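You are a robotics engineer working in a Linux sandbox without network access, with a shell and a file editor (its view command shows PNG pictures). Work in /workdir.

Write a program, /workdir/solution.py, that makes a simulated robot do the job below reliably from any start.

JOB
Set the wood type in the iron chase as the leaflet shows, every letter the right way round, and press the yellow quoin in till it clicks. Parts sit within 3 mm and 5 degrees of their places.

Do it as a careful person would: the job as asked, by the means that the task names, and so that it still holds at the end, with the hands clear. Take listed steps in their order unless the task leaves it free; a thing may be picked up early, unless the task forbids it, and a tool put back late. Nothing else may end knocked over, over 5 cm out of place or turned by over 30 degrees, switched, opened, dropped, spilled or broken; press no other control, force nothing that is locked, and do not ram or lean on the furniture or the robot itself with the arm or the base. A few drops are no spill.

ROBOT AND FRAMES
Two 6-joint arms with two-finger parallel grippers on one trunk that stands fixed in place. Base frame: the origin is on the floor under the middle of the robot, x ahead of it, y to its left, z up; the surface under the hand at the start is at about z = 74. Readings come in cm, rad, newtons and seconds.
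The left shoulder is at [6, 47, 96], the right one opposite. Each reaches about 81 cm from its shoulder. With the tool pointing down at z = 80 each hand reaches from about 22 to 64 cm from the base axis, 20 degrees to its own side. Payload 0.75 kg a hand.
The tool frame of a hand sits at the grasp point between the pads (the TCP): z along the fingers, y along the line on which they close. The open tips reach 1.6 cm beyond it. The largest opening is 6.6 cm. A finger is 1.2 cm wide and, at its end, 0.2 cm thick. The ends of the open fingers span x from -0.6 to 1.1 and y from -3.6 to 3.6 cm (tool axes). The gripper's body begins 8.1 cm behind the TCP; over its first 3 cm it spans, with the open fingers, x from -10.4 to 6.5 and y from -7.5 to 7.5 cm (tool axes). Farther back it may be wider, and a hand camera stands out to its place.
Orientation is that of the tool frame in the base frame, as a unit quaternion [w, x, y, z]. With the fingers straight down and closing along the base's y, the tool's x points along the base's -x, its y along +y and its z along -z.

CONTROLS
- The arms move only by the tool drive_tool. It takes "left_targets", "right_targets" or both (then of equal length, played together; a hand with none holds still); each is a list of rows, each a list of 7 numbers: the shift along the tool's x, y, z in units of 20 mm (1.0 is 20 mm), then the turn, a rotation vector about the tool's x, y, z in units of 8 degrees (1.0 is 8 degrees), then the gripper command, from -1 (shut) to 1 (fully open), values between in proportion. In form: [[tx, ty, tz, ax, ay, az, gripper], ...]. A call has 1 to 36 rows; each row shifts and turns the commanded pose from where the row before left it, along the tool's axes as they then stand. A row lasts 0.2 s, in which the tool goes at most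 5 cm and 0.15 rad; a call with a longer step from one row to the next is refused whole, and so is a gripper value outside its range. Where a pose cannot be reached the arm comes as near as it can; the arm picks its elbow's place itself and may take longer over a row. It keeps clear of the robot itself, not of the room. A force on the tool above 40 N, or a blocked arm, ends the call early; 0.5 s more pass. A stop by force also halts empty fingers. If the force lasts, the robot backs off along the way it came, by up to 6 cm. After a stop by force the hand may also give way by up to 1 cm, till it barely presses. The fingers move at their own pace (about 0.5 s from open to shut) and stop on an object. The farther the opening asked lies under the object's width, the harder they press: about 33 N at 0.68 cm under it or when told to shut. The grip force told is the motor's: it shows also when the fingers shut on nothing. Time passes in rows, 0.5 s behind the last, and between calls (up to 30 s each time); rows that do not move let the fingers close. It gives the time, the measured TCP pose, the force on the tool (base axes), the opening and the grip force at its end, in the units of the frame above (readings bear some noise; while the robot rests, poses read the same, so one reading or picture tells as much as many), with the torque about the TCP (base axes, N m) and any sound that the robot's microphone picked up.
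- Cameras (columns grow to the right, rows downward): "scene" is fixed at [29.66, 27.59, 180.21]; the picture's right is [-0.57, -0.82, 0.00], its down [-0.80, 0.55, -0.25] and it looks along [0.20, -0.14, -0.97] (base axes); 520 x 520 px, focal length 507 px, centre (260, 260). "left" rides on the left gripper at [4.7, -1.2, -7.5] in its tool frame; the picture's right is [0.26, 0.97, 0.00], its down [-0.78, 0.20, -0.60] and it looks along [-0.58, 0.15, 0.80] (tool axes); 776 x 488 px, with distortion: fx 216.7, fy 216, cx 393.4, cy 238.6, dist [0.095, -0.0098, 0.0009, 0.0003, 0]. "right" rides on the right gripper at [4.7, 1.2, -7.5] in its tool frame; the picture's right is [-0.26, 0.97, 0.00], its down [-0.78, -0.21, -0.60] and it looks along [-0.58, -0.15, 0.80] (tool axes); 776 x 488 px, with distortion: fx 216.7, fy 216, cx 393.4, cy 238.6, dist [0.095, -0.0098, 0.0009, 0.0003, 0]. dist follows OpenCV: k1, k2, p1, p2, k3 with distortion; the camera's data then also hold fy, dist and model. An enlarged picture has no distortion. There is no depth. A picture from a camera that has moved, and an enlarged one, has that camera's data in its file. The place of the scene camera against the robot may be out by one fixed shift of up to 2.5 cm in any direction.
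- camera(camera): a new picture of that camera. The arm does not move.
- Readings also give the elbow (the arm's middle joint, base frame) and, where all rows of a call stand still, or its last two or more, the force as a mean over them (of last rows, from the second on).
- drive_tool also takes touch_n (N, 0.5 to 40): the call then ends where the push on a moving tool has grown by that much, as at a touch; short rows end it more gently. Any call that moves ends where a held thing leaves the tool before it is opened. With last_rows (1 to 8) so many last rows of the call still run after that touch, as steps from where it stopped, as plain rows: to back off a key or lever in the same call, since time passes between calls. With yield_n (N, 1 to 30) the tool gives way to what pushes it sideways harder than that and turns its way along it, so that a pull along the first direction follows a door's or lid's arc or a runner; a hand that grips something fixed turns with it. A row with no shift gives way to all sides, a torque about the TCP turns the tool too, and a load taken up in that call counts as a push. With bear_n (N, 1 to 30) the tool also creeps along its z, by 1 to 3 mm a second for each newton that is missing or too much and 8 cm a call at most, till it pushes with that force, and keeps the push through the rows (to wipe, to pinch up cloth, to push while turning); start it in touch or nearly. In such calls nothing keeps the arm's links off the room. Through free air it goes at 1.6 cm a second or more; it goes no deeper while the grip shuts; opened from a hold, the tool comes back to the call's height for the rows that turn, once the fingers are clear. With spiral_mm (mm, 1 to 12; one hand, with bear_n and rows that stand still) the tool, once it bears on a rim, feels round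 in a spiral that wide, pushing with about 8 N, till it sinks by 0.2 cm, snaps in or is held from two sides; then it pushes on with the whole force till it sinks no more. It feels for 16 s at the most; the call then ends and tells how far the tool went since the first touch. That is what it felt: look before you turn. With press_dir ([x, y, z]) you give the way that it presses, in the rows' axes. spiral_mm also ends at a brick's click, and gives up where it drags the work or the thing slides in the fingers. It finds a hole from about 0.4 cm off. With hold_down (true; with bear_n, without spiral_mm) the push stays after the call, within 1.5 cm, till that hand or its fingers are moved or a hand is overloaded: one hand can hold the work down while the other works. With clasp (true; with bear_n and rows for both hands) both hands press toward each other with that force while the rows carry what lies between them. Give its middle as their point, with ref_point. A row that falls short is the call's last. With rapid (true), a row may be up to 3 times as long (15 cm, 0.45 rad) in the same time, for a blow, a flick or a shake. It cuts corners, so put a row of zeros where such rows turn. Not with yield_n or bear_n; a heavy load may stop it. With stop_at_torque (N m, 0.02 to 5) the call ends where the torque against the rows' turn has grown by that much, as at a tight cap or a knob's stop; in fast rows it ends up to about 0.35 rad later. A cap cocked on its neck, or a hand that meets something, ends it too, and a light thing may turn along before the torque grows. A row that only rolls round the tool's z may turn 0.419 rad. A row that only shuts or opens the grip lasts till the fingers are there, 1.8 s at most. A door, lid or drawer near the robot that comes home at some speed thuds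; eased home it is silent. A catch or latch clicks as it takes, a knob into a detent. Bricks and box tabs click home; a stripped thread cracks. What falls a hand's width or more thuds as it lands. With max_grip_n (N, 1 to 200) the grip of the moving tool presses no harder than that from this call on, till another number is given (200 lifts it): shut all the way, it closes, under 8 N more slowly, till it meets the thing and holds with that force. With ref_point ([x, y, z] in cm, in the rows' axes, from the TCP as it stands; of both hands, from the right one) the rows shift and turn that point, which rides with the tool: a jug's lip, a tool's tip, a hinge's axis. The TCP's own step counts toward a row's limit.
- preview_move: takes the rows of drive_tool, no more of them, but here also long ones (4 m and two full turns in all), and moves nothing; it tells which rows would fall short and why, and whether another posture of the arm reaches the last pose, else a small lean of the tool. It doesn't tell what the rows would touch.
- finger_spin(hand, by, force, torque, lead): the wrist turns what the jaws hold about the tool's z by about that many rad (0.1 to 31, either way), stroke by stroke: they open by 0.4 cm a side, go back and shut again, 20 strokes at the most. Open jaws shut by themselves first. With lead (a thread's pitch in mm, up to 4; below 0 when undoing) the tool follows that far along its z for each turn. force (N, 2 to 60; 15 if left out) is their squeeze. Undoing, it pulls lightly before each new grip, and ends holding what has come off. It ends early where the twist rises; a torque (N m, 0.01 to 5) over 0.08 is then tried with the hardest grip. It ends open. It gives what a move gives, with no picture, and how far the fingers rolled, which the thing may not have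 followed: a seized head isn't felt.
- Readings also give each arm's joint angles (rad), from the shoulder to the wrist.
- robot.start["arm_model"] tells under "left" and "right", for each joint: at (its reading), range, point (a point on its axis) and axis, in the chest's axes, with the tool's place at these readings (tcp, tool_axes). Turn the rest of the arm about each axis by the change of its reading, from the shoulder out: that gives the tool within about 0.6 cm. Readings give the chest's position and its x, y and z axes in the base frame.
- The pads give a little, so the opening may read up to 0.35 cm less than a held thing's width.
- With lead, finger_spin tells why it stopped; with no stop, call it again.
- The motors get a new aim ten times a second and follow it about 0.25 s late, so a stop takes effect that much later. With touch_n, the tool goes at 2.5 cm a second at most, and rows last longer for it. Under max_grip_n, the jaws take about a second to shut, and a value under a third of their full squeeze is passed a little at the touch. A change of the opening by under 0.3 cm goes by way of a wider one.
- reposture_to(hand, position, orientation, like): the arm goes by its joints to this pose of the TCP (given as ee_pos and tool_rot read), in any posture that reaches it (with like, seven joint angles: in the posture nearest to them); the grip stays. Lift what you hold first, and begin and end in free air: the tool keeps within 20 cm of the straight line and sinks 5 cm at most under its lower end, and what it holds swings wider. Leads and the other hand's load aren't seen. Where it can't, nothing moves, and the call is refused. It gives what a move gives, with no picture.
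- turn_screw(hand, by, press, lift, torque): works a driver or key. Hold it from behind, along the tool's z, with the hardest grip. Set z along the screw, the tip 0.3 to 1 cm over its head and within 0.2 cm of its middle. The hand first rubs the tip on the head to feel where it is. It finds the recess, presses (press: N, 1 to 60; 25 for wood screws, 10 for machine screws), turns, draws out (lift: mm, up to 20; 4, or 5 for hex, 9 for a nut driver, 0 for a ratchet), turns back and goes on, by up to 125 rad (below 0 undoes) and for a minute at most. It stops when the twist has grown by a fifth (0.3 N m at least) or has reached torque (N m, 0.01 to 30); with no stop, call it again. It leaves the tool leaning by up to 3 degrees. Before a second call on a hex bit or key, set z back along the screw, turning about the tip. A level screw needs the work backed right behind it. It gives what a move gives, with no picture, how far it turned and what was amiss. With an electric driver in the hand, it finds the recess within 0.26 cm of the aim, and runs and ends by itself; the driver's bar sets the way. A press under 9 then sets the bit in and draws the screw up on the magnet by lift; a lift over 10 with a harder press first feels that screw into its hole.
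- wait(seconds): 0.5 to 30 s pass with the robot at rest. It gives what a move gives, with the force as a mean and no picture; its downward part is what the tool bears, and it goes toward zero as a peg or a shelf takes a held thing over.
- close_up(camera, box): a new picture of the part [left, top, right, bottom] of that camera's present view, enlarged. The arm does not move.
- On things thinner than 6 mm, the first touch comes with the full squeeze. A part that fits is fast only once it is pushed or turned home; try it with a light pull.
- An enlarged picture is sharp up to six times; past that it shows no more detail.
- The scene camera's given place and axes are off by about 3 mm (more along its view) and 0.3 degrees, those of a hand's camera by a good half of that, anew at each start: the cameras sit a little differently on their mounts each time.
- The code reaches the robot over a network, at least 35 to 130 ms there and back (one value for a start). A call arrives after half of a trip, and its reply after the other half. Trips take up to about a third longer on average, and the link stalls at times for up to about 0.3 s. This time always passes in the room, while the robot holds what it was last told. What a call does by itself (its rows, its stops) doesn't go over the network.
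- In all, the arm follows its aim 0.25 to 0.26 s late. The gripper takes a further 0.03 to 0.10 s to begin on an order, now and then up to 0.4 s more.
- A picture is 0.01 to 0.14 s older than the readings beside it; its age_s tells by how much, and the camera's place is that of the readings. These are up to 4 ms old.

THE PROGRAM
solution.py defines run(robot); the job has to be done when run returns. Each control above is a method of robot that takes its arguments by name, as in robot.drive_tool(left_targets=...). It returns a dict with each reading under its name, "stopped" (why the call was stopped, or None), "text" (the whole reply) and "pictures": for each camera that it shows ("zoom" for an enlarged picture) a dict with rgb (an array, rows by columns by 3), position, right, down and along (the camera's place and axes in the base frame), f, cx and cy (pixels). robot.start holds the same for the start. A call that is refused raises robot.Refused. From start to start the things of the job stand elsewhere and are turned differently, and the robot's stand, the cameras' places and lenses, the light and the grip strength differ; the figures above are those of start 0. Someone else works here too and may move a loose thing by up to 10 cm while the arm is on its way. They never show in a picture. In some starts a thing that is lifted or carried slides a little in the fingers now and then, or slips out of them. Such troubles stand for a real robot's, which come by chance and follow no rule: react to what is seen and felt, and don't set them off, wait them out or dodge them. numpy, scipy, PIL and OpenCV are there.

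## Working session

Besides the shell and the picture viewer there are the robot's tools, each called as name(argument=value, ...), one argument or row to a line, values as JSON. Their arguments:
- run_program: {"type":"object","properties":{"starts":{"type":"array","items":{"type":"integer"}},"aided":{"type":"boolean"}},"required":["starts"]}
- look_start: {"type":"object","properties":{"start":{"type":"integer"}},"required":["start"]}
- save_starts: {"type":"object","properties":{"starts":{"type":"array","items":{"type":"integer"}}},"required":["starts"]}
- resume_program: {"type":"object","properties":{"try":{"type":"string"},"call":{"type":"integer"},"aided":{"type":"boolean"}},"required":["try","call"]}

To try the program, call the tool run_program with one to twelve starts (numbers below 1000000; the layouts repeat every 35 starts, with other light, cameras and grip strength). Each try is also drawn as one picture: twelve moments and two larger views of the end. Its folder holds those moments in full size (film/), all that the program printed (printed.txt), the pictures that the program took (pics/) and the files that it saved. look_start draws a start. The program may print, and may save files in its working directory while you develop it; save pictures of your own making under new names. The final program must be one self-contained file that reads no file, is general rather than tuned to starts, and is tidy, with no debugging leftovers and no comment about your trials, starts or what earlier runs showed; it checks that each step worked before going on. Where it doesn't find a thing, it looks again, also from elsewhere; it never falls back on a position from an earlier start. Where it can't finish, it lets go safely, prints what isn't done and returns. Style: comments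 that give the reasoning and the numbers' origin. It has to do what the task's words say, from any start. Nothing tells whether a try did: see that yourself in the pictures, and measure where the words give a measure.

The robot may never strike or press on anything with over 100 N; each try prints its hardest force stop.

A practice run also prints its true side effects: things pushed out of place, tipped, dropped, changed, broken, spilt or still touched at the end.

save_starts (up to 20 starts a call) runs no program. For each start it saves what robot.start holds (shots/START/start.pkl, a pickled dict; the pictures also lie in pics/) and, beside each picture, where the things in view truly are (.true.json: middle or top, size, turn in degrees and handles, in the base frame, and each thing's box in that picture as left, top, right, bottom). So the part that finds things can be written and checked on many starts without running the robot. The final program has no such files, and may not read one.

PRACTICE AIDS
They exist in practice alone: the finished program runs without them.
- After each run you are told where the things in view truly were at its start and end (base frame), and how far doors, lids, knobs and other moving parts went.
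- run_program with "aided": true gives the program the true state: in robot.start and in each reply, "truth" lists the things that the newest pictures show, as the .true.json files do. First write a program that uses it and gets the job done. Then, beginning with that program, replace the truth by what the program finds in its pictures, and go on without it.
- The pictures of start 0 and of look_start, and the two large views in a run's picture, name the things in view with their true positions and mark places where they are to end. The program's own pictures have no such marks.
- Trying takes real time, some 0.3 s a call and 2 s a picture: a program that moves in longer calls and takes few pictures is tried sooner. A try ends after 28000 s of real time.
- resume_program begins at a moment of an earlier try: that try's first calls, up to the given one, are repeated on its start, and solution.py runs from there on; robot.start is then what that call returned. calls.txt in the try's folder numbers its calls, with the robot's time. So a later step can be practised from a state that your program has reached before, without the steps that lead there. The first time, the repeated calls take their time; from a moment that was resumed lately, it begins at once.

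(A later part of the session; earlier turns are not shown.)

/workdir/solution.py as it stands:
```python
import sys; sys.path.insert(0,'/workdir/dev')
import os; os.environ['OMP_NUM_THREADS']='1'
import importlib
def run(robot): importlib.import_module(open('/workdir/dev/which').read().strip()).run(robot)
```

run_program(
  starts=[232,222,58,134,104,151,110,119,114,103,55,26],
)

```text
start 232: the program ran to its end; ended at 1131 s after 566 calls; force stops 0; side effects: none; picture: runs/039_start232/film.png
truly, at the start (base frame, cm): letter m block middle [54.8, -25.4, 76.1], turned -17.0 degrees; letter e block middle [49.6, -21.6, 76.1], turned 179.0 degrees; letter r block middle [61.4, 5.8, 75.6], turned -13.0 degrees; letter r block middle [37.6, -21.8, 76.1], turned -91.0 degrees; letter y block middle [65.4, 30.8, 75.2], turned -46.0 degrees; spacing strip middle [31.2, 32.7, 75.5], turned 73.0 degrees; star ornament middle [37.5, -10.5, 76.1], turned -82.0 degrees; letter a block middle [57.4, -16.8, 76.1], turned -12.0 degrees; letter n block middle [45.0, -7.7, 76.1], turned 28.0 degrees; letter d block middle [46.7, 45.2, 75.2], turned -158.0 degrees; star ornament middle [53.3, 31.8, 76.1], turned 79.0 degrees; spacing strip middle [31.0, -22.6, 75.5], turned -105.0 degrees; letter b block middle [47.5, 39.5, 75.6], turned -51.0 degrees; letter r block middle [52.2, -10.6, 76.1], turned 79.0 degrees; letter i block middle [39.7, 29.2, 76.1], turned 51.0 degrees; letter g block middle [40.3, 36.4, 76.1], turned -140.0 degrees
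truly, at the end (base frame, cm): letter m block middle [54.1, -0.7, 76.4], turned -90.0 degrees; letter e block middle [54.1, 2.9, 76.4], turned -90.0 degrees; letter r block middle [54.1, 5.7, 76.4], turned -90.0 degrees; letter r block middle [43.9, 1.5, 76.4], turned -90.0 degrees; letter y block middle [54.1, 11.9, 76.4], turned -90.0 degrees; spacing strip middle [51.5, 5.3, 75.8], turned 90.0 degrees; star ornament middle [49.0, -1.2, 76.4], turned -90.0 degrees; letter a block middle [49.0, 2.3, 76.4], turned -90.0 degrees; letter n block middle [49.0, 5.7, 76.4], turned 90.0 degrees; letter d block middle [49.0, 8.7, 76.4], turned -90.0 degrees; star ornament middle [49.0, 11.9, 76.4], turned 180.0 degrees; spacing strip middle [46.4, 5.3, 75.8], turned -90.0 degrees; letter b block middle [43.9, -1.4, 76.4], turned -90.0 degrees; letter r block middle [54.1, 8.7, 76.4], turned -90.0 degrees; letter i block middle [43.9, 3.8, 76.4], turned -90.0 degrees; letter g block middle [43.9, 6.2, 76.4], turned -90.0 degrees
calls 566 rounds 32 cpu 93 chase [ 0.15 -0.1  -0.02] ['heard: snap']
Done: the type is set and the quoin has clicked.

start 222: the program ran to its end; ended at 1228 s after 626 calls; force stops 0; side effects: none; picture: runs/039_start222/film.png
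truly, at the start (base frame, cm): letter m block middle [56.3, -6.9, 76.1], turned 101.0 degrees; letter e block middle [46.1, -23.3, 75.6], turned 175.0 degrees; letter r block middle [46.4, 49.7, 75.2], turned -172.0 degrees; letter r block middle [38.4, -7.0, 76.1], turned -146.0 degrees; letter y block middle [52.2, 38.3, 76.1], turned -142.0 degrees; spacing strip middle [31.5, 32.0, 75.5], turned -90.0 degrees; star ornament middle [60.3, -17.5, 75.8], turned 14.0 degrees; letter a block middle [53.1, -19.0, 76.1], turned 173.0 degrees; letter n block middle [47.9, -3.3, 76.1], turned 8.0 degrees; letter d block middle [59.1, 41.6, 76.1], turned 143.0 degrees; star ornament middle [37.9, 50.7, 75.2], turned -115.0 degrees; spacing strip middle [35.6, -21.6, 75.5], turned -157.0 degrees; letter b block middle [52.2, 44.9, 75.2], turned 116.0 degrees; letter r block middle [62.9, 15.5, 75.2], turned -142.0 degrees; letter i block middle [62.5, 22.0, 75.2], turned -71.0 degrees; letter g block middle [37.8, 32.1, 76.1], turned -29.0 degrees
truly, at the end (base frame, cm): letter m block middle [54.1, 4.3, 76.4], turned -90.0 degrees; letter e block middle [54.1, 7.8, 76.4], turned -90.0 degrees; letter r block middle [43.9, 6.5, 76.4], turned -90.0 degrees; letter r block middle [54.1, 13.7, 76.4], turned -90.0 degrees; letter y block middle [54.1, 16.8, 76.4], turned -90.0 degrees; spacing strip middle [51.6, 10.3, 75.8], turned 90.0 degrees; star ornament middle [49.0, 3.8, 76.4], turned 90.0 degrees; letter a block middle [49.0, 7.3, 76.4], turned -90.0 degrees; letter n block middle [49.0, 10.7, 76.4], turned -90.0 degrees; letter d block middle [49.0, 13.7, 76.4], turned -90.0 degrees; star ornament middle [49.0, 16.8, 76.4], turned 180.0 degrees; spacing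 strip middle [46.5, 10.3, 75.8], turned 90.0 degrees; letter b block middle [43.9, 3.5, 76.4], turned -90.0 degrees; letter r block middle [54.1, 10.7, 76.4], turned -90.0 degrees; letter i block middle [43.9, 8.8, 76.4], turned -90.0 degrees; letter g block middle [43.9, 11.1, 76.4], turned -90.0 degrees
Setback: something has been moved near E
Setback: something has been moved near Y
Setback: something has been moved near D
calls 626 rounds 35 cpu 83 chase [ 0.14 -0.11 -0.14] ['heard: snap']
Not done: strip (step 5 of the leaflet) isn't seen at its place

start 58: the program ran to its end; ended at 1053 s after 539 calls; force stops 0; side effects: none; picture: runs/039_start58/film.png
truly, at the start (base frame, cm): letter m block middle [52.1, -18.5, 76.1], turned 135.0 degrees; letter e block middle [61.2, -16.9, 75.6], turned 131.0 degrees; letter r block middle [63.8, -3.8, 75.2], turned 13.0 degrees; letter r block middle [38.0, -20.7, 76.1], turned 38.0 degrees; letter y block middle [53.7, 25.5, 76.1], turned 118.0 degrees; spacing strip middle [35.4, 21.5, 75.5], turned -22.0 degrees; star ornament middle [41.6, -39.3, 75.2], turned -171.0 degrees; letter a block middle [54.6, -30.0, 76.1], turned 111.0 degrees; letter n block middle [54.2, -36.4, 76.1], turned 90.0 degrees; letter d block middle [34.9, 35.2, 75.2], turned -152.0 degrees; star ornament middle [68.2, 20.4, 75.2], turned -15.0 degrees; spacing strip middle [31.5, -26.0, 75.5], turned -90.0 degrees; letter b block middle [36.6, 12.7, 76.1], turned 69.0 degrees; letter r block middle [35.8, -15.4, 76.1], turned -92.0 degrees; letter i block middle [47.4, 22.2, 76.1], turned -3.0 degrees; letter g block middle [60.2, 14.8, 75.8], turned 85.0 degrees
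truly, at the end (base frame, cm): letter m block middle [54.0, -10.4, 76.4], turned -90.0 degrees; letter e block middle [54.0, -6.8, 76.4], turned -90.0 degrees; letter r block middle [54.0, -0.9, 76.4], turned -90.0 degrees; letter r block middle [43.8, -8.2, 76.4], turned -90.0 degrees; letter y block middle [54.0, 2.2, 76.4], turned -90.0 degrees; spacing strip middle [46.4, -4.4, 75.8], turned 90.0 degrees; star ornament middle [48.9, -10.9, 76.4], turned 0.0 degrees; letter a block middle [48.9, -7.4, 76.4], turned -90.0 degrees; letter n block middle [48.9, -3.9, 76.4], turned 90.0 degrees; letter d block middle [48.9, -0.9, 76.4], turned -90.0 degrees; star ornament middle [48.9, 2.2, 76.4], turned 0.0 degrees; spacing strip middle [51.5, -4.3, 75.8], turned -90.0 degrees; letter b block middle [43.8, -11.2, 76.4], turned -90.0 degrees; letter r block middle [54.0, -3.9, 76.4], turned -90.0 degrees; letter i block middle [43.8, -5.9, 76.4], turned -90.0 degrees; letter g block middle [43.8, -3.5, 76.4], turned -90.0 degrees
Setback: D isn't where it was
calls 539 rounds 29 cpu 65 chase [ 0.11  0.13 -0.02] ['heard: snap']
Done: the type is set and the quoin has clicked.

start 134: the program ran to its end; ended at 2263 s after 1269 calls; force stops 0; side effects: none; picture: runs/039_start134/film.png
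truly, at the start (base frame, cm): letter m block middle [57.9, -31.2, 75.2], turned 144.0 degrees; letter e block middle [51.6, -39.2, 76.1], turned -50.0 degrees; letter r block middle [58.2, -9.7, 75.2], turned 134.0 degrees; letter r block middle [55.5, -23.8, 75.8], turned 155.0 degrees; letter y block middle [34.2, 17.0, 76.1], turned -161.0 degrees; spacing strip middle [28.7, 14.8, 75.5], turned 87.0 degrees; star ornament middle [35.1, -25.4, 76.1], turned -154.0 degrees; letter a block middle [48.9, -45.8, 75.2], turned -167.0 degrees; letter n block middle [47.9, -33.9, 76.1], turned -86.0 degrees; letter d block middle [53.6, 8.8, 76.1], turned 163.0 degrees; star ornament middle [40.9, 5.5, 76.1], turned -15.0 degrees; spacing strip middle [28.8, -29.0, 75.5], turned -85.0 degrees; letter b block middle [47.6, 5.7, 76.1], turned -88.0 degrees; letter r block middle [41.1, -46.1, 75.2], turned -84.0 degrees; letter i block middle [40.3, 21.1, 76.1], turned 177.0 degrees; letter g block middle [49.2, 30.9, 75.2], turned 76.0 degrees
truly, at the end (base frame, cm): letter m block middle [49.0, -15.4, 76.4], turned -90.0 degrees; letter e block middle [49.0, -11.8, 76.4], turned -90.0 degrees; letter r block middle [49.0, -5.9, 76.4], turned -90.0 degrees; letter r block middle [49.0, -8.9, 76.4], turned -90.0 degrees; letter y block middle [49.0, -2.8, 76.4], turned -90.0 degrees; spacing strip middle [41.4, -9.4, 75.8], turned 90.0 degrees; star ornament middle [43.9, -15.9, 76.4], turned 0.0 degrees; letter a block middle [43.9, -12.4, 76.4], turned -90.0 degrees; letter n block middle [43.9, -8.9, 76.4], turned 90.0 degrees; letter d block middle [43.9, -5.9, 76.4], turned -90.0 degrees; star ornament middle [43.9, -2.8, 76.4], turned 0.0 degrees; spacing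 strip middle [46.5, -9.4, 75.8], turned 90.0 degrees; letter b block middle [38.7, -16.2, 76.4], turned -90.0 degrees; letter r block middle [38.8, -13.2, 76.4], turned -90.0 degrees; letter i block middle [38.8, -10.9, 76.4], turned -90.0 degrees; letter g block middle [38.8, -8.5, 76.4], turned -90.0 degrees
Setback: there is nowhere to put quoin
Setback: there is nowhere to put quoin
Setback: there is nowhere to put quoin
Setback: there is nowhere to put quoin
Setback: there is nowhere to put quoin
Setback: there is nowhere to put quoin
Setback: there is nowhere to put quoin
Setback: there is nowhere to put quoin
Setback: there is nowhere to put quoin
Setback: there is nowhere to put quoin
Setback: the fingers closed on nothing at quoin
Setback: stopped in row 1 (left hand): the held thing left the tool; the commanded pose is now the measured one
Setback: there is nowhere to put quoin
Setback: there is nowhere to put quoin
Setback: the fingers closed on nothing at quoin
Setback: the fingers closed on nothing at quoin
Setback: there is nowhere to put quoin
Setback: there is nowhere to put quoin
Setback: the fingers closed on nothing at quoin
Setback: there is nowhere to put quoin
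Setback: there is nowhere to put quoin
Setback: there is nowhere to put quoin
Setback: there is nowhere to put quoin
Setback: there is nowhere to put quoin
Setback: there is nowhere to put quoin
Setback: there is nowhere to put quoin
Setback: there is nowhere to put quoin
Setback: there is nowhere to put quoin
Setback: there is nowhere to put quoin
Setback: there is nowhere to put quoin
Setback: there is nowhere to put quoin
Setback: there is nowhere to put quoin
Setback: there is nowhere to put quoin
Setback: there is nowhere to put quoin
Setback: there is nowhere to put quoin
Setback: there is nowhere to put quoin
Setback: there is nowhere to put quoin
Setback: there is nowhere to put quoin
Giving up: no grasp was found for strip
calls 1269 rounds 65 cpu 187 chase [0.07 0.12 0.06] []
Not done: strip (step 3 of the leaflet) isn't seen at its place; quoin (step 7 of the leaflet) isn't seen at its place; the quoin hasn't clicked

start 104: the program ran to its end; ended at 1045 s after 535 calls; force stops 0; side effects: none; picture: runs/039_start104/film.png
truly, at the start (base frame, cm): letter m block middle [61.0, -11.6, 75.7], turned -49.0 degrees; letter e block middle [49.4, -1.3, 76.1], turned 177.0 degrees; letter r block middle [57.3, 28.6, 76.1], turned -163.0 degrees; letter r block middle [29.2, 13.2, 76.1], turned -1.0 degrees; letter y block middle [36.9, 34.7, 76.1], turned -98.0 degrees; spacing strip middle [31.5, 37.0, 75.5], turned -90.0 degrees; star ornament middle [44.6, -2.9, 76.1], turned 17.0 degrees; letter a block middle [41.2, -21.6, 75.2], turned 108.0 degrees; letter n block middle [49.2, -19.0, 75.2], turned -38.0 degrees; letter d block middle [42.5, 43.7, 76.1], turned 50.0 degrees; star ornament middle [62.4, 38.2, 75.2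], turned -173.0 degrees; spacing strip middle [30.2, -17.3, 75.4], turned -86.0 degrees; letter b block middle [52.9, 44.6, 76.1], turned -53.0 degrees; letter r block middle [62.9, 23.2, 75.2], turned -5.0 degrees; letter i block middle [38.5, -0.1, 76.1], turned -93.0 degrees; letter g block middle [37.0, 28.6, 76.1], turned -156.0 degrees
truly, at the end (base frame, cm): letter m block middle [54.1, 9.3, 76.4], turned -90.0 degrees; letter e block middle [54.1, 12.9, 76.4], turned -90.0 degrees; letter r block middle [54.1, 15.7, 76.4], turned -90.0 degrees; letter r block middle [43.9, 11.5, 76.4], turned -90.0 degrees; letter y block middle [54.1, 21.9, 76.4], turned -90.0 degrees; spacing strip middle [51.5, 15.3, 75.8], turned -90.0 degrees; star ornament middle [49.0, 8.8, 76.4], turned 0.0 degrees; letter a block middle [49.0, 12.3, 76.4], turned -90.0 degrees; letter n block middle [49.0, 15.7, 76.4], turned -90.0 degrees; letter d block middle [49.0, 18.7, 76.4], turned -90.0 degrees; star ornament middle [49.0, 21.8, 76.4], turned 0.0 degrees; spacing strip middle [46.4, 15.4, 75.8], turned -90.0 degrees; letter b block middle [43.9, 8.5, 76.4], turned -90.0 degrees; letter r block middle [54.1, 18.7, 76.4], turned -90.0 degrees; letter i block middle [43.9, 13.8, 76.4], turned -90.0 degrees; letter g block middle [43.9, 16.1, 76.4], turned -90.0 degrees
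calls 535 rounds 31 cpu 74 chase [ 0.15 -0.16  0.03] ['heard: snap']
Done: the type is set and the quoin has clicked.

start 151: the program ran to its end; ended at 1045 s after 528 calls; force stops 0; side effects: none; picture: runs/039_start151/film.png
truly, at the start (base frame, cm): letter m block middle [55.5, -19.6, 76.1], turned -130.0 degrees; letter e block middle [61.3, -12.6, 75.5], turned -8.0 degrees; letter r block middle [29.4, 32.8, 75.2], turned -122.0 degrees; letter r block middle [40.2, -33.3, 76.1], turned -150.0 degrees; letter y block middle [60.5, 11.7, 75.8], turned 162.0 degrees; spacing strip middle [32.7, 18.8, 75.5], turned 92.0 degrees; star ornament middle [64.9, -29.5, 75.2], turned 174.0 degrees; letter a block middle [34.4, -42.9, 75.2], turned 85.0 degrees; letter n block middle [48.4, -38.9, 75.2], turned -106.0 degrees; letter d block middle [51.8, 24.3, 76.1], turned 0.0 degrees; star ornament middle [57.4, 26.0, 76.1], turned 14.0 degrees; spacing strip middle [31.5, -26.0, 75.5], turned -90.0 degrees; letter b block middle [48.4, 34.0, 75.2], turned 11.0 degrees; letter r block middle [63.7, -22.7, 75.2], turned 67.0 degrees; letter i block middle [34.6, -13.6, 76.1], turned -31.0 degrees; letter g block middle [40.1, 9.2, 76.1], turned -95.0 degrees
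truly, at the end (base frame, cm): letter m block middle [54.0, -10.4, 76.4], turned -90.0 degrees; letter e block middle [54.0, -6.8, 76.4], turned -90.0 degrees; letter r block middle [43.8, -8.2, 76.4], turned -91.0 degrees; letter r block middle [54.1, -3.9, 76.4], turned -90.0 degrees; letter y block middle [54.1, 2.2, 76.4], turned -90.0 degrees; spacing strip middle [46.4, -4.5, 75.8], turned -90.0 degrees; star ornament middle [48.9, 2.2, 76.4], turned -90.0 degrees; letter a block middle [48.9, -7.3, 76.4], turned -90.0 degrees; letter n block middle [48.9, -3.9, 76.4], turned -90.0 degrees; letter d block middle [48.9, -0.9, 76.4], turned -90.0 degrees; star ornament middle [48.9, -10.9, 76.4], turned 0.0 degrees; spacing strip middle [51.5, -4.5, 75.8], turned -90.0 degrees; letter b block middle [43.7, -11.2, 76.4], turned -90.0 degrees; letter r block middle [54.1, -0.9, 76.4], turned -90.0 degrees; letter i block middle [43.8, -5.9, 76.4], turned -91.0 degrees; letter g block middle [43.8, -3.5, 76.4], turned -91.0 degrees
calls 528 rounds 31 cpu 62 chase [ 0.12  0.13 -0.05] ['heard: snap']
Done: the type is set and the quoin has clicked.

start 110: the program ran to its end; ended at 1186 s after 597 calls; force stops 0; side effects: none; picture: runs/039_start110/film.png
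truly, at the start (base frame, cm): letter m block middle [35.9, -13.1, 76.1], turned 115.0 degrees; letter e block middle [62.2, -22.4, 75.2], turned -43.0 degrees; letter r block middle [55.0, 45.1, 76.1], turned -61.0 degrees; letter r block middle [46.5, -21.8, 75.2], turned 46.0 degrees; letter y block middle [63.3, 14.1, 75.2], turned 79.0 degrees; spacing strip middle [37.6, 55.4, 74.6], turned -26.0 degrees; star ornament middle [36.8, -0.4, 76.1], turned -138.0 degrees; letter a block middle [52.7, -14.2, 76.1], turned 101.0 degrees; letter n block middle [60.9, -4.8, 75.7], turned -172.0 degrees; letter d block middle [45.9, 34.7, 76.1], turned -43.0 degrees; star ornament middle [36.7, 29.3, 76.1], turned 178.0 degrees; spacing strip middle [44.5, -5.8, 75.5], turned 75.0 degrees; letter b block middle [31.3, 42.3, 76.1], turned 161.0 degrees; letter r block middle [58.1, -13.1, 76.1], turned -107.0 degrees; letter i block middle [53.6, 32.2, 76.1], turned -7.0 degrees; letter g block middle [40.3, 45.7, 76.1], turned -94.0 degrees
truly, at the end (base frame, cm): letter m block middle [54.1, 9.3, 76.4], turned -90.0 degrees; letter e block middle [54.1, 12.9, 76.4], turned -90.0 degrees; letter r block middle [54.1, 18.7, 76.4], turned -90.0 degrees; letter r block middle [43.9, 11.5, 76.4], turned -90.0 degrees; letter y block middle [54.1, 21.9, 76.4], turned -90.0 degrees; spacing strip middle [46.4, 15.4, 75.8], turned -90.0 degrees; star ornament middle [49.0, 21.8, 76.4], turned -180.0 degrees; letter a block middle [49.0, 12.3, 76.4], turned -90.0 degrees; letter n block middle [49.0, 15.7, 76.4], turned 90.0 degrees; letter d block middle [49.0, 18.7, 76.4], turned -90.0 degrees; star ornament middle [49.0, 8.8, 76.4], turned 0.0 degrees; spacing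 strip middle [51.5, 15.3, 75.8], turned 90.0 degrees; letter b block middle [43.9, 8.6, 76.4], turned -90.0 degrees; letter r block middle [54.1, 15.7, 76.4], turned -90.0 degrees; letter i block middle [43.9, 13.8, 76.4], turned 90.0 degrees; letter g block middle [43.9, 16.2, 76.4], turned -90.0 degrees
Setback: A isn't where it was
calls 597 rounds 34 cpu 74 chase [ 0.13 -0.1   0.02] ['heard: snap']
Done: the type is set and the quoin has clicked.

start 119: the program ran to its end; ended at 1073 s after 554 calls; force stops 0; side effects: none; picture: runs/039_start119/film.png
truly, at the start (base frame, cm): letter m block middle [42.7, -23.7, 76.1], turned -93.0 degrees; letter e block middle [28.2, -29.3, 76.1], turned 152.0 degrees; letter r block middle [39.9, 23.7, 76.1], turned -111.0 degrees; letter r block middle [32.9, -15.4, 76.1], turned -138.0 degrees; letter y block middle [51.2, 28.6, 76.1], turned -109.0 degrees; spacing strip middle [28.6, 26.8, 75.5], turned -98.0 degrees; star ornament middle [56.4, -20.6, 75.6], turned -59.0 degrees; letter a block middle [52.5, -27.9, 76.1], turned -26.0 degrees; letter n block middle [55.7, -13.2, 75.7], turned 34.0 degrees; letter d block middle [56.7, -6.7, 75.2], turned -144.0 degrees; star ornament middle [56.2, 17.2, 75.6], turned -166.0 degrees; spacing strip middle [26.7, -17.6, 75.5], turned -83.0 degrees; letter b block middle [30.4, 14.3, 76.1], turned 15.0 degrees; letter r block middle [34.9, -33.7, 75.6], turned 148.0 degrees; letter i block middle [57.1, -0.3, 75.2], turned -67.0 degrees; letter g block middle [49.8, 38.5, 75.2], turned 2.0 degrees
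truly, at the end (base frame, cm): letter m block middle [49.0, -5.7, 76.4], turned -90.0 degrees; letter e block middle [49.0, -2.1, 76.4], turned -90.0 degrees; letter r block middle [49.0, 3.7, 76.4], turned -90.0 degrees; letter r block middle [49.0, 0.7, 76.4], turned -90.0 degrees; letter y block middle [49.0, 7.0, 76.4], turned -90.0 degrees; spacing strip middle [41.4, 0.3, 75.8], turned -90.0 degrees; star ornament middle [43.9, 6.8, 76.4], turned 0.0 degrees; letter a block middle [43.9, -2.7, 76.4], turned -90.0 degrees; letter n block middle [43.9, 0.7, 76.4], turned 90.0 degrees; letter d block middle [43.9, 3.7, 76.4], turned -90.0 degrees; star ornament middle [43.9, -6.2, 76.4], turned 90.0 degrees; spacing strip middle [46.5, 0.4, 75.8], turned -90.0 degrees; letter b block middle [38.8, -6.4, 76.4], turned -90.0 degrees; letter r block middle [38.8, -3.5, 76.4], turned -90.0 degrees; letter i block middle [38.8, -1.2, 76.4], turned -90.0 degrees; letter g block middle [38.8, 1.2, 76.4], turned -90.0 degrees
calls 554 rounds 28 cpu 95 chase [ 0.09 -0.1  -0.06] ['heard: snap']
Done: the type is set and the quoin has clicked.

start 114: the program ran to its end; ended at 992 s after 509 calls; force stops 0; side effects: none; picture: runs/039_start114/film.png
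truly, at the start (base frame, cm): letter m block middle [48.1, -33.7, 75.2], turned -67.0 degrees; letter e block middle [43.1, -16.9, 76.1], turned -1.0 degrees; letter r block middle [61.6, 41.7, 75.2], turned -79.0 degrees; letter r block middle [58.2, -11.0, 76.1], turned 68.0 degrees; letter y block middle [48.7, 25.5, 76.1], turned -33.0 degrees; spacing strip middle [30.7, 36.3, 75.5], turned 74.0 degrees; star ornament middle [55.0, -18.4, 76.1], turned -110.0 degrees; letter a block middle [38.3, -32.9, 75.2], turned 67.0 degrees; letter n block middle [36.2, -13.5, 76.1], turned 6.0 degrees; letter d block middle [29.9, 18.7, 76.1], turned 63.0 degrees; star ornament middle [35.8, 18.6, 76.1], turned 3.0 degrees; spacing strip middle [31.5, -16.0, 75.5], turned -90.0 degrees; letter b block middle [62.0, 34.2, 75.2], turned 76.0 degrees; letter r block middle [61.8, 12.4, 75.2], turned -102.0 degrees; letter i block middle [60.8, 23.0, 75.7], turned -50.0 degrees; letter g block middle [37.3, 41.8, 75.2], turned 96.0 degrees
truly, at the end (base frame, cm): letter m block middle [54.1, -0.6, 76.4], turned -90.0 degrees; letter e block middle [54.1, 2.9, 76.4], turned -90.0 degrees; letter r block middle [43.9, 1.5, 76.4], turned -90.0 degrees; letter r block middle [54.1, 8.8, 76.4], turned -90.0 degrees; letter y block middle [54.1, 11.9, 76.4], turned -90.0 degrees; spacing strip middle [46.4, 5.4, 75.8], turned 90.0 degrees; star ornament middle [49.0, 11.9, 76.4], turned -180.0 degrees; letter a block middle [49.0, 2.4, 76.4], turned -90.0 degrees; letter n block middle [49.0, 5.8, 76.4], turned 90.0 degrees; letter d block middle [49.0, 8.8, 76.4], turned -90.0 degrees; star ornament middle [49.0, -1.1, 76.4], turned -180.0 degrees; spacing strip middle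 [51.5, 5.4, 75.8], turned -90.0 degrees; letter b block middle [43.9, -1.4, 76.4], turned -90.0 degrees; letter r block middle [54.1, 5.8, 76.4], turned -90.0 degrees; letter i block middle [43.9, 3.8, 76.4], turned -90.0 degrees; letter g block middle [43.9, 6.2, 76.4], turned -90.0 degrees
calls 509 rounds 30 cpu 73 chase [ 0.12 -0.14  0.09] ['heard: snap']
Done: the type is set and the quoin has clicked.

start 103: the program ran to its end; ended at 1056 s after 513 calls; force stops 0; side effects: none; picture: runs/039_start103/film.png
truly, at the start (base frame, cm): letter m block middle [48.4, -20.5, 76.1], turned -156.0 degrees; letter e block middle [41.9, -28.5, 76.1], turned -167.0 degrees; letter r block middle [33.0, 14.8, 76.1], turned 48.0 degrees; letter r block middle [59.2, -13.5, 75.2], turned -120.0 degrees; letter y block middle [59.1, 16.8, 75.2], turned -115.0 degrees; spacing strip middle [26.5, 22.0, 75.5], turned -90.0 degrees; star ornament middle [27.6, -33.3, 75.2], turned -90.0 degrees; letter a block middle [40.3, -39.1, 75.2], turned -86.0 degrees; letter n block middle [41.3, -13.2, 76.1], turned -144.0 degrees; letter d block middle [30.5, 7.9, 76.1], turned 11.0 degrees; star ornament middle [57.1, 5.7, 75.2], turned 151.0 degrees; spacing strip middle [31.9, -26.6, 75.5], turned -89.0 degrees; letter b block middle [27.5, 40.5, 75.2], turned -27.0 degrees; letter r block middle [56.0, -6.4, 75.6], turned -177.0 degrees; letter i block middle [35.8, 28.9, 76.1], turned -32.0 degrees; letter g block middle [43.1, 39.5, 75.2], turned -121.0 degrees
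truly, at the end (base frame, cm): letter m block middle [49.0, -5.6, 76.4], turned -90.0 degrees; letter e block middle [49.0, -2.1, 76.4], turned -90.0 degrees; letter r block middle [49.0, 3.8, 76.4], turned -90.0 degrees; letter r block middle [38.8, -3.4, 76.4], turned -90.0 degrees; letter y block middle [49.0, 7.0, 76.4], turned -90.0 degrees; spacing strip middle [46.5, 0.4, 75.8], turned -90.0 degrees; star ornament middle [43.9, 6.9, 76.4], turned -90.0 degrees; letter a block middle [43.9, -2.6, 76.4], turned -90.0 degrees; letter n block middle [43.9, 0.8, 76.4], turned 90.0 degrees; letter d block middle [43.9, 3.8, 76.4], turned -90.0 degrees; star ornament middle [43.9, -6.1, 76.4], turned 90.0 degrees; spacing strip middle [41.4, 0.4, 75.8], turned 90.0 degrees; letter b block middle [38.8, -6.4, 76.4], turned -90.0 degrees; letter r block middle [49.0, 0.8, 76.4], turned -90.0 degrees; letter i block middle [38.8, -1.1, 76.4], turned -90.0 degrees; letter g block middle [38.8, 1.2, 76.4], turned -90.0 degrees
Setback: the fingers didn't get down beside B
calls 513 rounds 29 cpu 74 chase [ 0.09 -0.11  0.06] ['heard: snap']
Done: the type is set and the quoin has clicked.

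start 55: the program ran to its end; ended at 1295 s after 691 calls; force stops 0; side effects: none; picture: runs/039_start55/film.png
truly, at the start (base frame, cm): letter m block middle [51.4, -14.5, 76.1], turned -6.0 degrees; letter e block middle [38.1, -17.3, 76.1], turned 25.0 degrees; letter r block middle [44.6, 28.9, 76.1], turned -69.0 degrees; letter r block middle [45.6, -26.0, 76.1], turned -130.0 degrees; letter y block middle [58.5, -6.8, 75.2], turned 2.0 degrees; spacing strip middle [26.5, 22.0, 75.5], turned -90.0 degrees; star ornament middle [50.6, -33.4, 75.6], turned 167.0 degrees; letter a block middle [35.0, -40.6, 75.2], turned -39.0 degrees; letter n block middle [45.0, -39.4, 75.2], turned 33.0 degrees; letter d block middle [54.2, 18.6, 76.1], turned 153.0 degrees; star ornament middle [42.1, 22.1, 76.1], turned 145.0 degrees; spacing strip middle [26.5, -21.0, 75.5], turned -90.0 degrees; letter b block middle [54.0, 25.7, 76.1], turned 92.0 degrees; letter r block middle [52.3, -26.3, 76.1], turned -40.0 degrees; letter i block middle [56.5, 9.1, 74.8], turned -16.0 degrees; letter g block middle [38.8, 33.5, 75.8], turned 156.0 degrees
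truly, at the end (base frame, cm): letter m block middle [49.1, -5.7, 76.4], turned -90.0 degrees; letter e block middle [49.1, -2.2, 76.4], turned -90.0 degrees; letter r block middle [38.8, -3.5, 76.4], turned -90.0 degrees; letter r block middle [49.1, 3.7, 76.4], turned -90.0 degrees; letter y block middle [49.1, 6.9, 76.4], turned -90.0 degrees; spacing strip middle [46.5, 0.3, 75.8], turned 90.0 degrees; star ornament middle [44.0, 6.9, 76.4], turned 0.0 degrees; letter a block middle [44.0, -2.7, 76.4], turned -90.0 degrees; letter n block middle [44.0, 0.7, 76.4], turned -90.0 degrees; letter d block middle [44.0, 3.7, 76.4], turned -90.0 degrees; star ornament middle [44.0, -6.2, 76.4], turned 0.0 degrees; spacing strip middle [41.4, 0.4, 75.8], turned 90.0 degrees; letter b block middle [38.8, -6.5, 76.4], turned -90.0 degrees; letter r block middle [49.1, 0.7, 76.4], turned -90.0 degrees; letter i block middle [38.8, -1.2, 76.4], turned -90.0 degrees; letter g block middle [38.9, 1.2, 76.4], turned -90.0 degrees
Setback: the fingers didn't get down beside Y
calls 691 rounds 36 cpu 106 chase [ 0.11 -0.13 -0.09] ['heard: snap']
Done: the type is set and the quoin has clicked.

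start 26: the program ran to its end; ended at 971 s after 499 calls; force stops 0; side effects: none; picture: runs/039_start26/film.png
truly, at the start (base frame, cm): letter m block middle [48.4, -29.5, 76.1], turned -103.0 degrees; letter e block middle [40.0, -37.1, 75.2], turned -53.0 degrees; letter r block middle [55.9, 4.5, 75.6], turned 6.0 degrees; letter r block middle [34.9, -13.9, 76.1], turned -109.0 degrees; letter y block middle [45.8, 21.7, 76.1], turned 133.0 degrees; spacing strip middle [26.5, 22.0, 75.5], turned -90.0 degrees; star ornament middle [39.6, -29.1, 76.1], turned 88.0 degrees; letter a block middle [46.4, -39.7, 75.2], turned 112.0 degrees; letter n block middle [39.7, -23.7, 76.1], turned -59.0 degrees; letter d block middle [52.9, 32.3, 76.1], turned 94.0 degrees; star ornament middle [58.6, 16.1, 75.2], turned -111.0 degrees; spacing strip middle [26.5, -21.0, 75.5], turned -90.0 degrees; letter b block middle [47.2, 29.3, 76.1], turned -64.0 degrees; letter r block middle [55.6, -27.5, 75.7], turned -92.0 degrees; letter i block middle [52.4, 38.8, 75.2], turned 74.0 degrees; letter g block middle [31.1, 37.5, 75.2], turned -115.0 degrees
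truly, at the end (base frame, cm): letter m block middle [49.0, -5.7, 76.4], turned -90.0 degrees; letter e block middle [49.0, -2.1, 76.4], turned -90.0 degrees; letter r block middle [49.1, 0.7, 76.4], turned -90.0 degrees; letter r block middle [49.1, 3.7, 76.4], turned -90.0 degrees; letter y block middle [49.1, 6.9, 76.4], turned -90.0 degrees; spacing strip middle [41.4, 0.4, 75.8], turned -90.0 degrees; star ornament middle [43.9, 6.9, 76.4], turned 0.0 degrees; letter a block middle [43.9, -2.7, 76.4], turned -90.0 degrees; letter n block middle [43.9, 0.7, 76.4], turned -90.0 degrees; letter d block middle [43.9, 3.8, 76.4], turned -90.0 degrees; star ornament middle [43.9, -6.2, 76.4], turned -180.0 degrees; spacing strip middle [46.5, 0.3, 75.8], turned -90.0 degrees; letter b block middle [38.9, -6.4, 76.4], turned -90.0 degrees; letter r block middle [38.8, -3.5, 76.4], turned -90.0 degrees; letter i block middle [38.8, -1.2, 76.4], turned -90.0 degrees; letter g block middle [38.8, 1.2, 76.4], turned -90.0 degrees
Setback: the fingers didn't get down beside R
Setback: the quoin isn't where it was
calls 499 rounds 28 cpu 57 chase [ 0.11 -0.08  0.  ] ['heard: snap']
Done: the type is set and the quoin has clicked.
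```

```bash
cd /workdir; cp dev/final_037.py solution.py; L=runs/039_start134/log.txt; n=$(grep -n "take qu" $L | head -1 | cut -d: -f1); sed -n "$((n-8)),$((n+75))p" $L | cut -c1-240; grep -c AVOID runs/039_*/log.txt
```

```text
 676   lower r lean 33 elbow 2.14 [-0.09 -0.04 -0.07]
 678   slide [-0.   1.3  0. ] [-4.82 -6.64  3.18] miss [-0.07 -0.02  0.05] [-0.05  0.22 -0.07]
 682   slide [-0.  1.  0.] [-4.75 -6.69  1.78] miss [-0.   -0.07  0.14] [ 0.12  0.24 -0.22]
 684   slide [1.  0.5 0. ] [-4.27 -6.67  1.85] miss [ 0.03 -0.05  0.2 ] [ 0.2  -0.22 -0.1 ]
 686   grip 4.42 gap 4.38
 689 look 95 r ok 0.99/181 1.00/274 ch [ 0.    0.04 -0.03] corr 0.00 0.03 B(-4.31 -6.76 1.30 y0.1 t0.0) 0.87
 689 > fetch ('quoin', True) #423
 689   grasp cost 10.3 r w 1.5999999999999968 tip [0.   3.   0.15] lean 0
 689 > take qu(-13.16 0.54 0.55 y-178.1 t180.0) #423
 690   grasp cost 10.3 r w 1.5999999999999968 tip [0.   3.   0.15] lean 0
 694 look 96 r ok 0.92/176 0.80/137 ch [ 0.02  0.04 -0.01] corr 0.01 0.00 qu(-13.13 0.45 0.69 y-178.6 t178.8~) 0.86
 695   grasp cost 9.5 r w 1.5999999999999959 tip [0.   3.   0.15] lean 1
 696   grip 3.60 gap 3.58
 697   lower r lean 1 elbow 1.58 [-0.05  0.18  0.08]
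 698   grip 0.00 gap 1.49
 701   seat [-0.    0.06  0.01] [-0.12 -0.19 -0.13] y 0.07
 701 look 97 r ok 0.96/130 0.80/164 ch [0.03 0.04 0.01] corr 0.01 0.00 qu(-13.23 0.28 5.39 y-178.8 t178.9~) 0.71
 701 > put quoin #431
 701   way True None None None
 701 !! Setback there is nowhere to put quoin #431
 701 > recover  #431
 703 > put_back  #433
 705   seat [0. 0. 0.] [-0.04  0.01  0.03] y 0.07
 705 look 98 r ok 0.96/130 0.78/164 ch [0.03 0.04 0.02] corr 0.01 0.00 qu(-13.22 0.22 5.38 y-178.1 t178.5~) 0.73
 707   lower r lean 1 elbow 1.58 [-0.13 -0.05 -0.1 ]
 707   grip 2.64 gap 2.69
 709 look 99 r ok 0.95/155 0.80/138 ch [0.08 0.04 0.02] corr 0.00 0.00 qu(-13.49 0.34 1.31 y179.9 t175.2~) 0.82
 715 survey 19 missing [] st:99/100 st:100/100 qu:81/94 M:79/82 Y:87/89 A:79/82 *:99/98 N:94/87 B:87/95 G:94/86 T:83/97 *:100/94 R:80/85 H:72/95 R:82/89 E:89/83 R:96/83 D:96/97 I:98/95
 715   poses st(3.45 0.11 0.88 y-179.8 t0.1) st(-1.67 0.15 0.88 y-179.9 t0.1) qu(-13.49 0.34 1.31 y179.9 t175.2~) M(6.02 -5.89 1.30 y-0.3 t0.1) Y(6.06 6.72 1.32 y-0.1 t0.0) A(0.93 -2.82 1.30 y-0.2 t0.1) *(0.91 -6.35 1.30 y179.9 t0.0) N(0.96
 715 > inspect [] #444
 715 > fetch ('quoin', True) #444
 716   grasp cost 10.8 l w 1.5999999999999968 tip [-0.01  3.01  0.15] lean 3
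 716 > take qu(-13.49 0.34 1.31 y179.9 t175.2~) #444
 716   grasp cost 10.8 l w 1.5999999999999968 tip [-0.01  3.01  0.15] lean 3
 721 look 100 l ok 0.88/241 0.94/107 ch [0.05 0.09 0.09] corr 0.00 0.01 qu(-13.29 0.32 0.89 y-179.0 t179.0~) 1.00
 722   grasp cost 9.5 l w 1.5999999999999963 tip [-0.    3.    0.15] lean 0
 722   grip 3.60 gap 3.57
 723   lower l lean 0 elbow 0.82 [-0.06  0.03  0.07]
 724   grip 0.00 gap 1.47
 727   seat [-0.09  0.02  0.03] [ 0.06  1.68 -0.4 ] y 0.01
 727 look 101 l ok 0.92/192 0.97/151 ch [0.05 0.09 0.11] corr 0.01 0.01 qu(-13.13 0.48 5.20 y-178.5 t177.2~) 0.72
 727 > put quoin #453
 727   way True None None None
 727 !! Setback there is nowhere to put quoin #453
 727 > recover  #453
 728 > put_back  #455
 730   seat [-0.05  0.    0.01] [-0.43  0.26 -0.09] y 0.01
 730 look 102 l ok 0.92/192 0.97/152 ch [0.05 0.08 0.1 ] corr 0.00 0.00 qu(-13.02 0.28 5.69 y-178.2 t176.3~) 0.73
 734   lower l lean 0 elbow 0.83 [ 0.06 -0.11 -0.06]
 734   grip 2.61 gap 2.58
 736 look 103 l ok 0.92/203 0.88/118 ch [ 0.08 -0.01  0.1 ] corr 0.00 0.01 qu(-13.02 0.28 1.65 y-179.1 t180.0) 0.85
 744 survey 19 missing [] st:99/72 st:100/100 qu:84/78 M:79/82 Y:87/93 A:79/83 *:99/95 N:94/87 B:87/93 G:94/88 T:83/98 *:100/97 R:80/85 H:72/92 R:82/86 E:89/81 R:96/88 D:96/90 I:98/97
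 744   poses st(3.49 0.19 0.88 y-179.8 t0.1) st(-1.64 0.22 0.88 y-179.9 t0.1) qu(-13.40 0.52 1.65 y-179.0 t180.0) M(6.06 -5.82 1.30 y-0.3 t0.1) Y(6.09 6.80 1.32 y-0.1 t0.0) A(0.97 -2.75 1.30 y-0.2 t0.1) *(0.95 -6.28 1.30 y179.9 t0.1) N(1.00
 744 > inspect [] #470
 744 > fetch ('quoin', True) #470
 744   grasp cost 10.8 l w 1.599999999999996 tip [0.   3.   0.15] lean 0
 744 > take qu(-13.40 0.52 1.65 y-179.0 t180.0) #470
 745   grasp cost 10.8 l w 1.599999999999996 tip [0.   3.   0.15] lean 0
 749 look 104 l ok 0.89/234 0.88/110 ch [0.05 0.09 0.09] corr 0.00 0.01 qu(-13.15 0.32 1.08 y-178.3 t175.3~) 0.95
 750   grasp cost 9.5 l w 1.5999999999999959 tip [0.   3.01 0.15] lean 2
 751   lower l lean 2 elbow 0.85 [ 0.07 -0.1   0.11]
 752   grip 0.00 gap 1.50
 755   seat [0.2  0.09 0.37] [-2.18 -3.89  0.54] y 0.09
 755 look 105 l ok 0.92/183 0.91/150 ch [0.05 0.09 0.11] corr 0.01 0.01 qu(-13.12 0.44 4.44 y-178.8 t179.3~) 0.81
 755 > put quoin #478
 755   way True None None None
 755 !! Setback there is nowhere to put quoin #478
 755 > recover  #478
 756 > put_back  #480
 759   seat [0.03 0.05 0.25] [ 1.08 -2.06  0.43] y 0.15
 759 look 106 l ok 0.92/212 0.94/164 ch [0.06 0.08 0.11] corr 0.00 0.00 qu(-13.14 0.20 5.39 y-179.3 t178.2~) 0.77
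 761   lower l lean 2 elbow 0.85 [ 0.03  0.09 -0.1 ]
 762   grip 2.65 gap 2.69
 764 look 107 l ok 0.89/214 0.87/121 ch [0.07 0.09 0.12] corr 0.00 0.00 qu(-12.92 0.13 1.09 y-178.3 t175.5~) 0.99
 774 survey 19 missing [] st:99/72 st:100/80 qu:99/96 M:79/85 Y:87/94 A:79/82 *:99/98 N:94/79 B:87/96 G:94/89 T:83/97 *:100/96 R:80/88 H:72/95 R:82/89 E:89/78 R:96/88 D:96/94 I:98/95
 774   poses st(3.51 0.19 0.88 y-179.8 t0.1) st(-1.61 0.22 0.88 y-179.9 t0.1) qu(-12.92 0.13 1.09 y-178.3 t175.5~) M(6.08 -5.82 1.30 y-0.3 t0.1) Y(6.12 6.79 1.32 y-0.1 t0.0) A(0.99 -2.75 1.30 y-0.2 t0.1) *(0.98 -6.28 1.30 y179.9 t0.1) N(1.0
 774 > inspect ['strip'] #492
 779 look 108 r ok 1.00/245 0.90/301 ch [ 0.08  0.11 -0.02] corr 0.00 0.01 st(3.44 0.19 0.88 y-179.9 t0.0) 0.82
 779 > fetch ('quoin', True) #495
 780   grasp cost 10.3 r w 1.5999999999999936 tip [0.01 3.   0.15] lean 4
 780 > take qu(-12.92 0.13 1.09 y-178.3 t175.5~) #495
 780   grasp cost 10.3 r w 1.5999999999999936 tip [0.01 3.   0.15] lean 4
 784 look 109 r ok 0.93/177 0.82/164 ch [0.07 0.11 0.05] corr 0.00 0.01 qu(-13.10 0.06 0.98 y-178.7 t176.4~) 0.83
 784   grasp cost 9.5 r w 1.5999999999999939 tip [0.01 3.   0.15] lean 4
runs/039_start103/log.txt:11
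runs/039_start104/log.txt:13
runs/039_start110/log.txt:12
runs/039_start114/log.txt:13
runs/039_start119/log.txt:11
runs/039_start134/log.txt:6
runs/039_start151/log.txt:5
runs/039_start222/log.txt:13
runs/039_start232/log.txt:7
runs/039_start26/log.txt:9
runs/039_start55/log.txt:1
runs/039_start58/log.txt:12
```

```bash
cd /workdir; tail -32 runs/039_start222/log.txt | cut -c1-700; grep -h AVOID runs/039_*/log.txt | grep -v "0 -> 0" | head -40
```

```text
 888   grasp cost 1.3 l w 3.2 tip [-0.2   0.    1.03] lean 20
 894 look 118 l ok 0.97/182 0.00/0 ch [ 0.1  -0.15 -0.1 ] corr 0.01 0.01 qu(-16.34 1.20 0.55 y167.1 t0.0) 0.91
 894   grasp cost 0.5 l w 3.2 tip [-0.2   0.    1.03] lean 20
 895   lower l lean 20 elbow 1.43 [ 0.09 -0.01  0.09]
 896   grip 0.00 gap 3.08
 898   seat [-0.28 -0.24  0.12] [-1.68  1.57 -0.97] y -0.25
 898 look 119 l ok 0.95/199 0.00/0 ch [ 0.1  -0.15 -0.1 ] corr 0.01 0.01 qu(-16.42 1.42 4.41 y168.5 t1.9~) 0.85
 898 > put quoin #596
 898   way True 5 [-7.36  0.26  2.38] [-6.6  -0.24  1.23]
 905   seat [0.01 0.12 0.02] [0.8  1.44 0.25] y -0.13
 905 look 120 l ok 0.93/118 0.83/356 ch [ 0.09 -0.12 -0.09] corr 0.00 0.01 qu(-7.56 0.45 4.33 y-0.6 t1.9~) 0.88
 905   way True 5 [-7.36  0.29  2.38] [-6.61 -0.21  1.23]
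 907   lower l lean 23 elbow 1.69 [-0.02  0.01  0.06]
 909   slide [ 1.5 -0.   0. ] [-6.56  0.09  2.5 ] miss [ 0.05 -0.2   0.12] [-0.25 -0.26  0.03]
 913   slide [ 1. -0.  0.] [-6.52  0.02  2.26] miss [ 0.09 -0.26  0.13] [-0.24 -0.36 -0.35]
 915   slide [ 1. -1.  0.] [-6.48 -0.3   2.22] miss [ 0.14 -0.09  0.09] [-0.18 -0.26 -0.1 ]
 921   slide [ 0.6 -0.6  0. ] [-6.5  -0.25  1.38] miss [ 0.11 -0.04  0.14] [-0.7  -0.13  0.51]
 923   grip 4.23 gap 4.17
 926 look 121 l ok 0.86/90 0.92/320 ch [ 0.13 -0.15 -0.08] corr 0.00 0.01 qu(-6.59 -0.08 0.85 y0.8 t0.0) 0.97
 926 > lock  #609
 930 look 122 l ok 0.80/169 0.97/137 ch [ 0.14 -0.09  0.08] corr 0.00 0.00 qu(-6.75 0.02 0.85 y0.1 t0.0) 0.88
 930   grip 0.00 gap 0.00
 931   lower l lean 8 elbow 1.48 [ 0.12 -0.06  0.09]
 933 SOUND heard: snap
 943 survey 19 missing [] st:97/82 st:91/74 qu:88/75 Y:90/94 A:93/86 H:78/80 M:94/86 N:92/90 G:87/76 R:84/95 R:83/87 I:91/94 D:83/90 E:84/83 R:94/94 *:98/90 *:98/95 T:88/88 B:84/84
 943   poses st(3.62 -0.27 0.88 y179.5 t0.1) st(-1.41 -2.14 1.56 y-3.7 t4.9~) qu(-6.73 0.01 0.85 y-0.1 t0.0) Y(6.25 6.36 1.29 y-0.1 t0.1) A(1.04 -3.23 1.31 y-0.4 t0.1) H(-4.08 3.85 1.31 y-0.4 t0.1) M(6.22 -6.51 1.33 y-0.3 t0.2) N(1.04 0.19 1.30 y-0.3 t0.1) G(-4.09 0.65 1.31 y-0.1 t0.1) R(-4.10 -4.03 1.30 y-0.2 t0.0) R(6.21 3.19 1.30 y-0.3 t0.2) I(-4.09 -1.70 1.30 y-0.4 t0.0) D(1.06 3.20 1.30 y0.0 t0.0) E(6.15 -2.70 1.31 y-0.5 t0.1) R(6.18 0.16 1.30 y-0.4 t0.2) *(1.09 6.31 1.30 y-0.4 t0.1) *(1.05 -6.74 1.32 y89.5 t0.1) T(-4.07 6.79 1.31 y-0.1 t0.1) B(-4.22 -6.95 1.30 y-0.4 t0.0)
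 943 > inspect [] #621
 943 > inspect ['strip'] #621
 948 look 123 l ok 0.91/549 0.86/208 ch [ 0.14 -0.11 -0.14] corr 0.00 0.01 st(-1.48 -2.31 0.88 y-0.0 t0.0) 0.52
 948 > search  #624
 948 > inspect [] #624
 952 FINAL M(0.10 -0.38 -0.2) E(0.00 -0.07 -0.2) R(0.05 -0.11 -0.2) R(0.07 -0.09 -0.2) Y(0.10 -0.06 -0.0) st(0.03 -0.15 -0.4) *(-0.02 -0.08 -0.0) A(-0.02 -0.09 -0.0) N(-0.01 -0.06 0.0) D(-0.03 -0.04 -0.1) *(0.04 -0.07 -0.2) st- B(-0.08 -0.20 -0.4) R(-0.04 -0.12 0.2) I(-0.04 -0.09 0.2) G(-0.05 -0.05 0.1) H(-0.04 -0.03 0.0) T(-0.02 -0.03 -0.0) qu(-0.03 0.03 0.6)
 413   AVOID [(-7.5, -0.5)] 288 -> 276
 310   AVOID [(5.8, -18.8), (-7.5, 4.8)] 288 -> 250
 464   AVOID [(-7.5, -1.8)] 288 -> 268
 197   AVOID [(-7.5, 2.0)] 288 -> 274
 222   AVOID [(-7.8, 1.8), (-7.8, 4.2)] 288 -> 268
 284   AVOID [(-7.8, -2.2)] 288 -> 272
 189   AVOID [(-7.5, 3.5)] 288 -> 276
 204   AVOID [(-5.5, -30.5)] 288 -> 288
 264   AVOID [(-7.5, 3.2)] 288 -> 268
 192   AVOID [(-7.5, -3.2)] 288 -> 276
 196   AVOID [(-7.5, -2.8)] 276 -> 276
 226   AVOID [(-7.8, -1.2)] 288 -> 276
```

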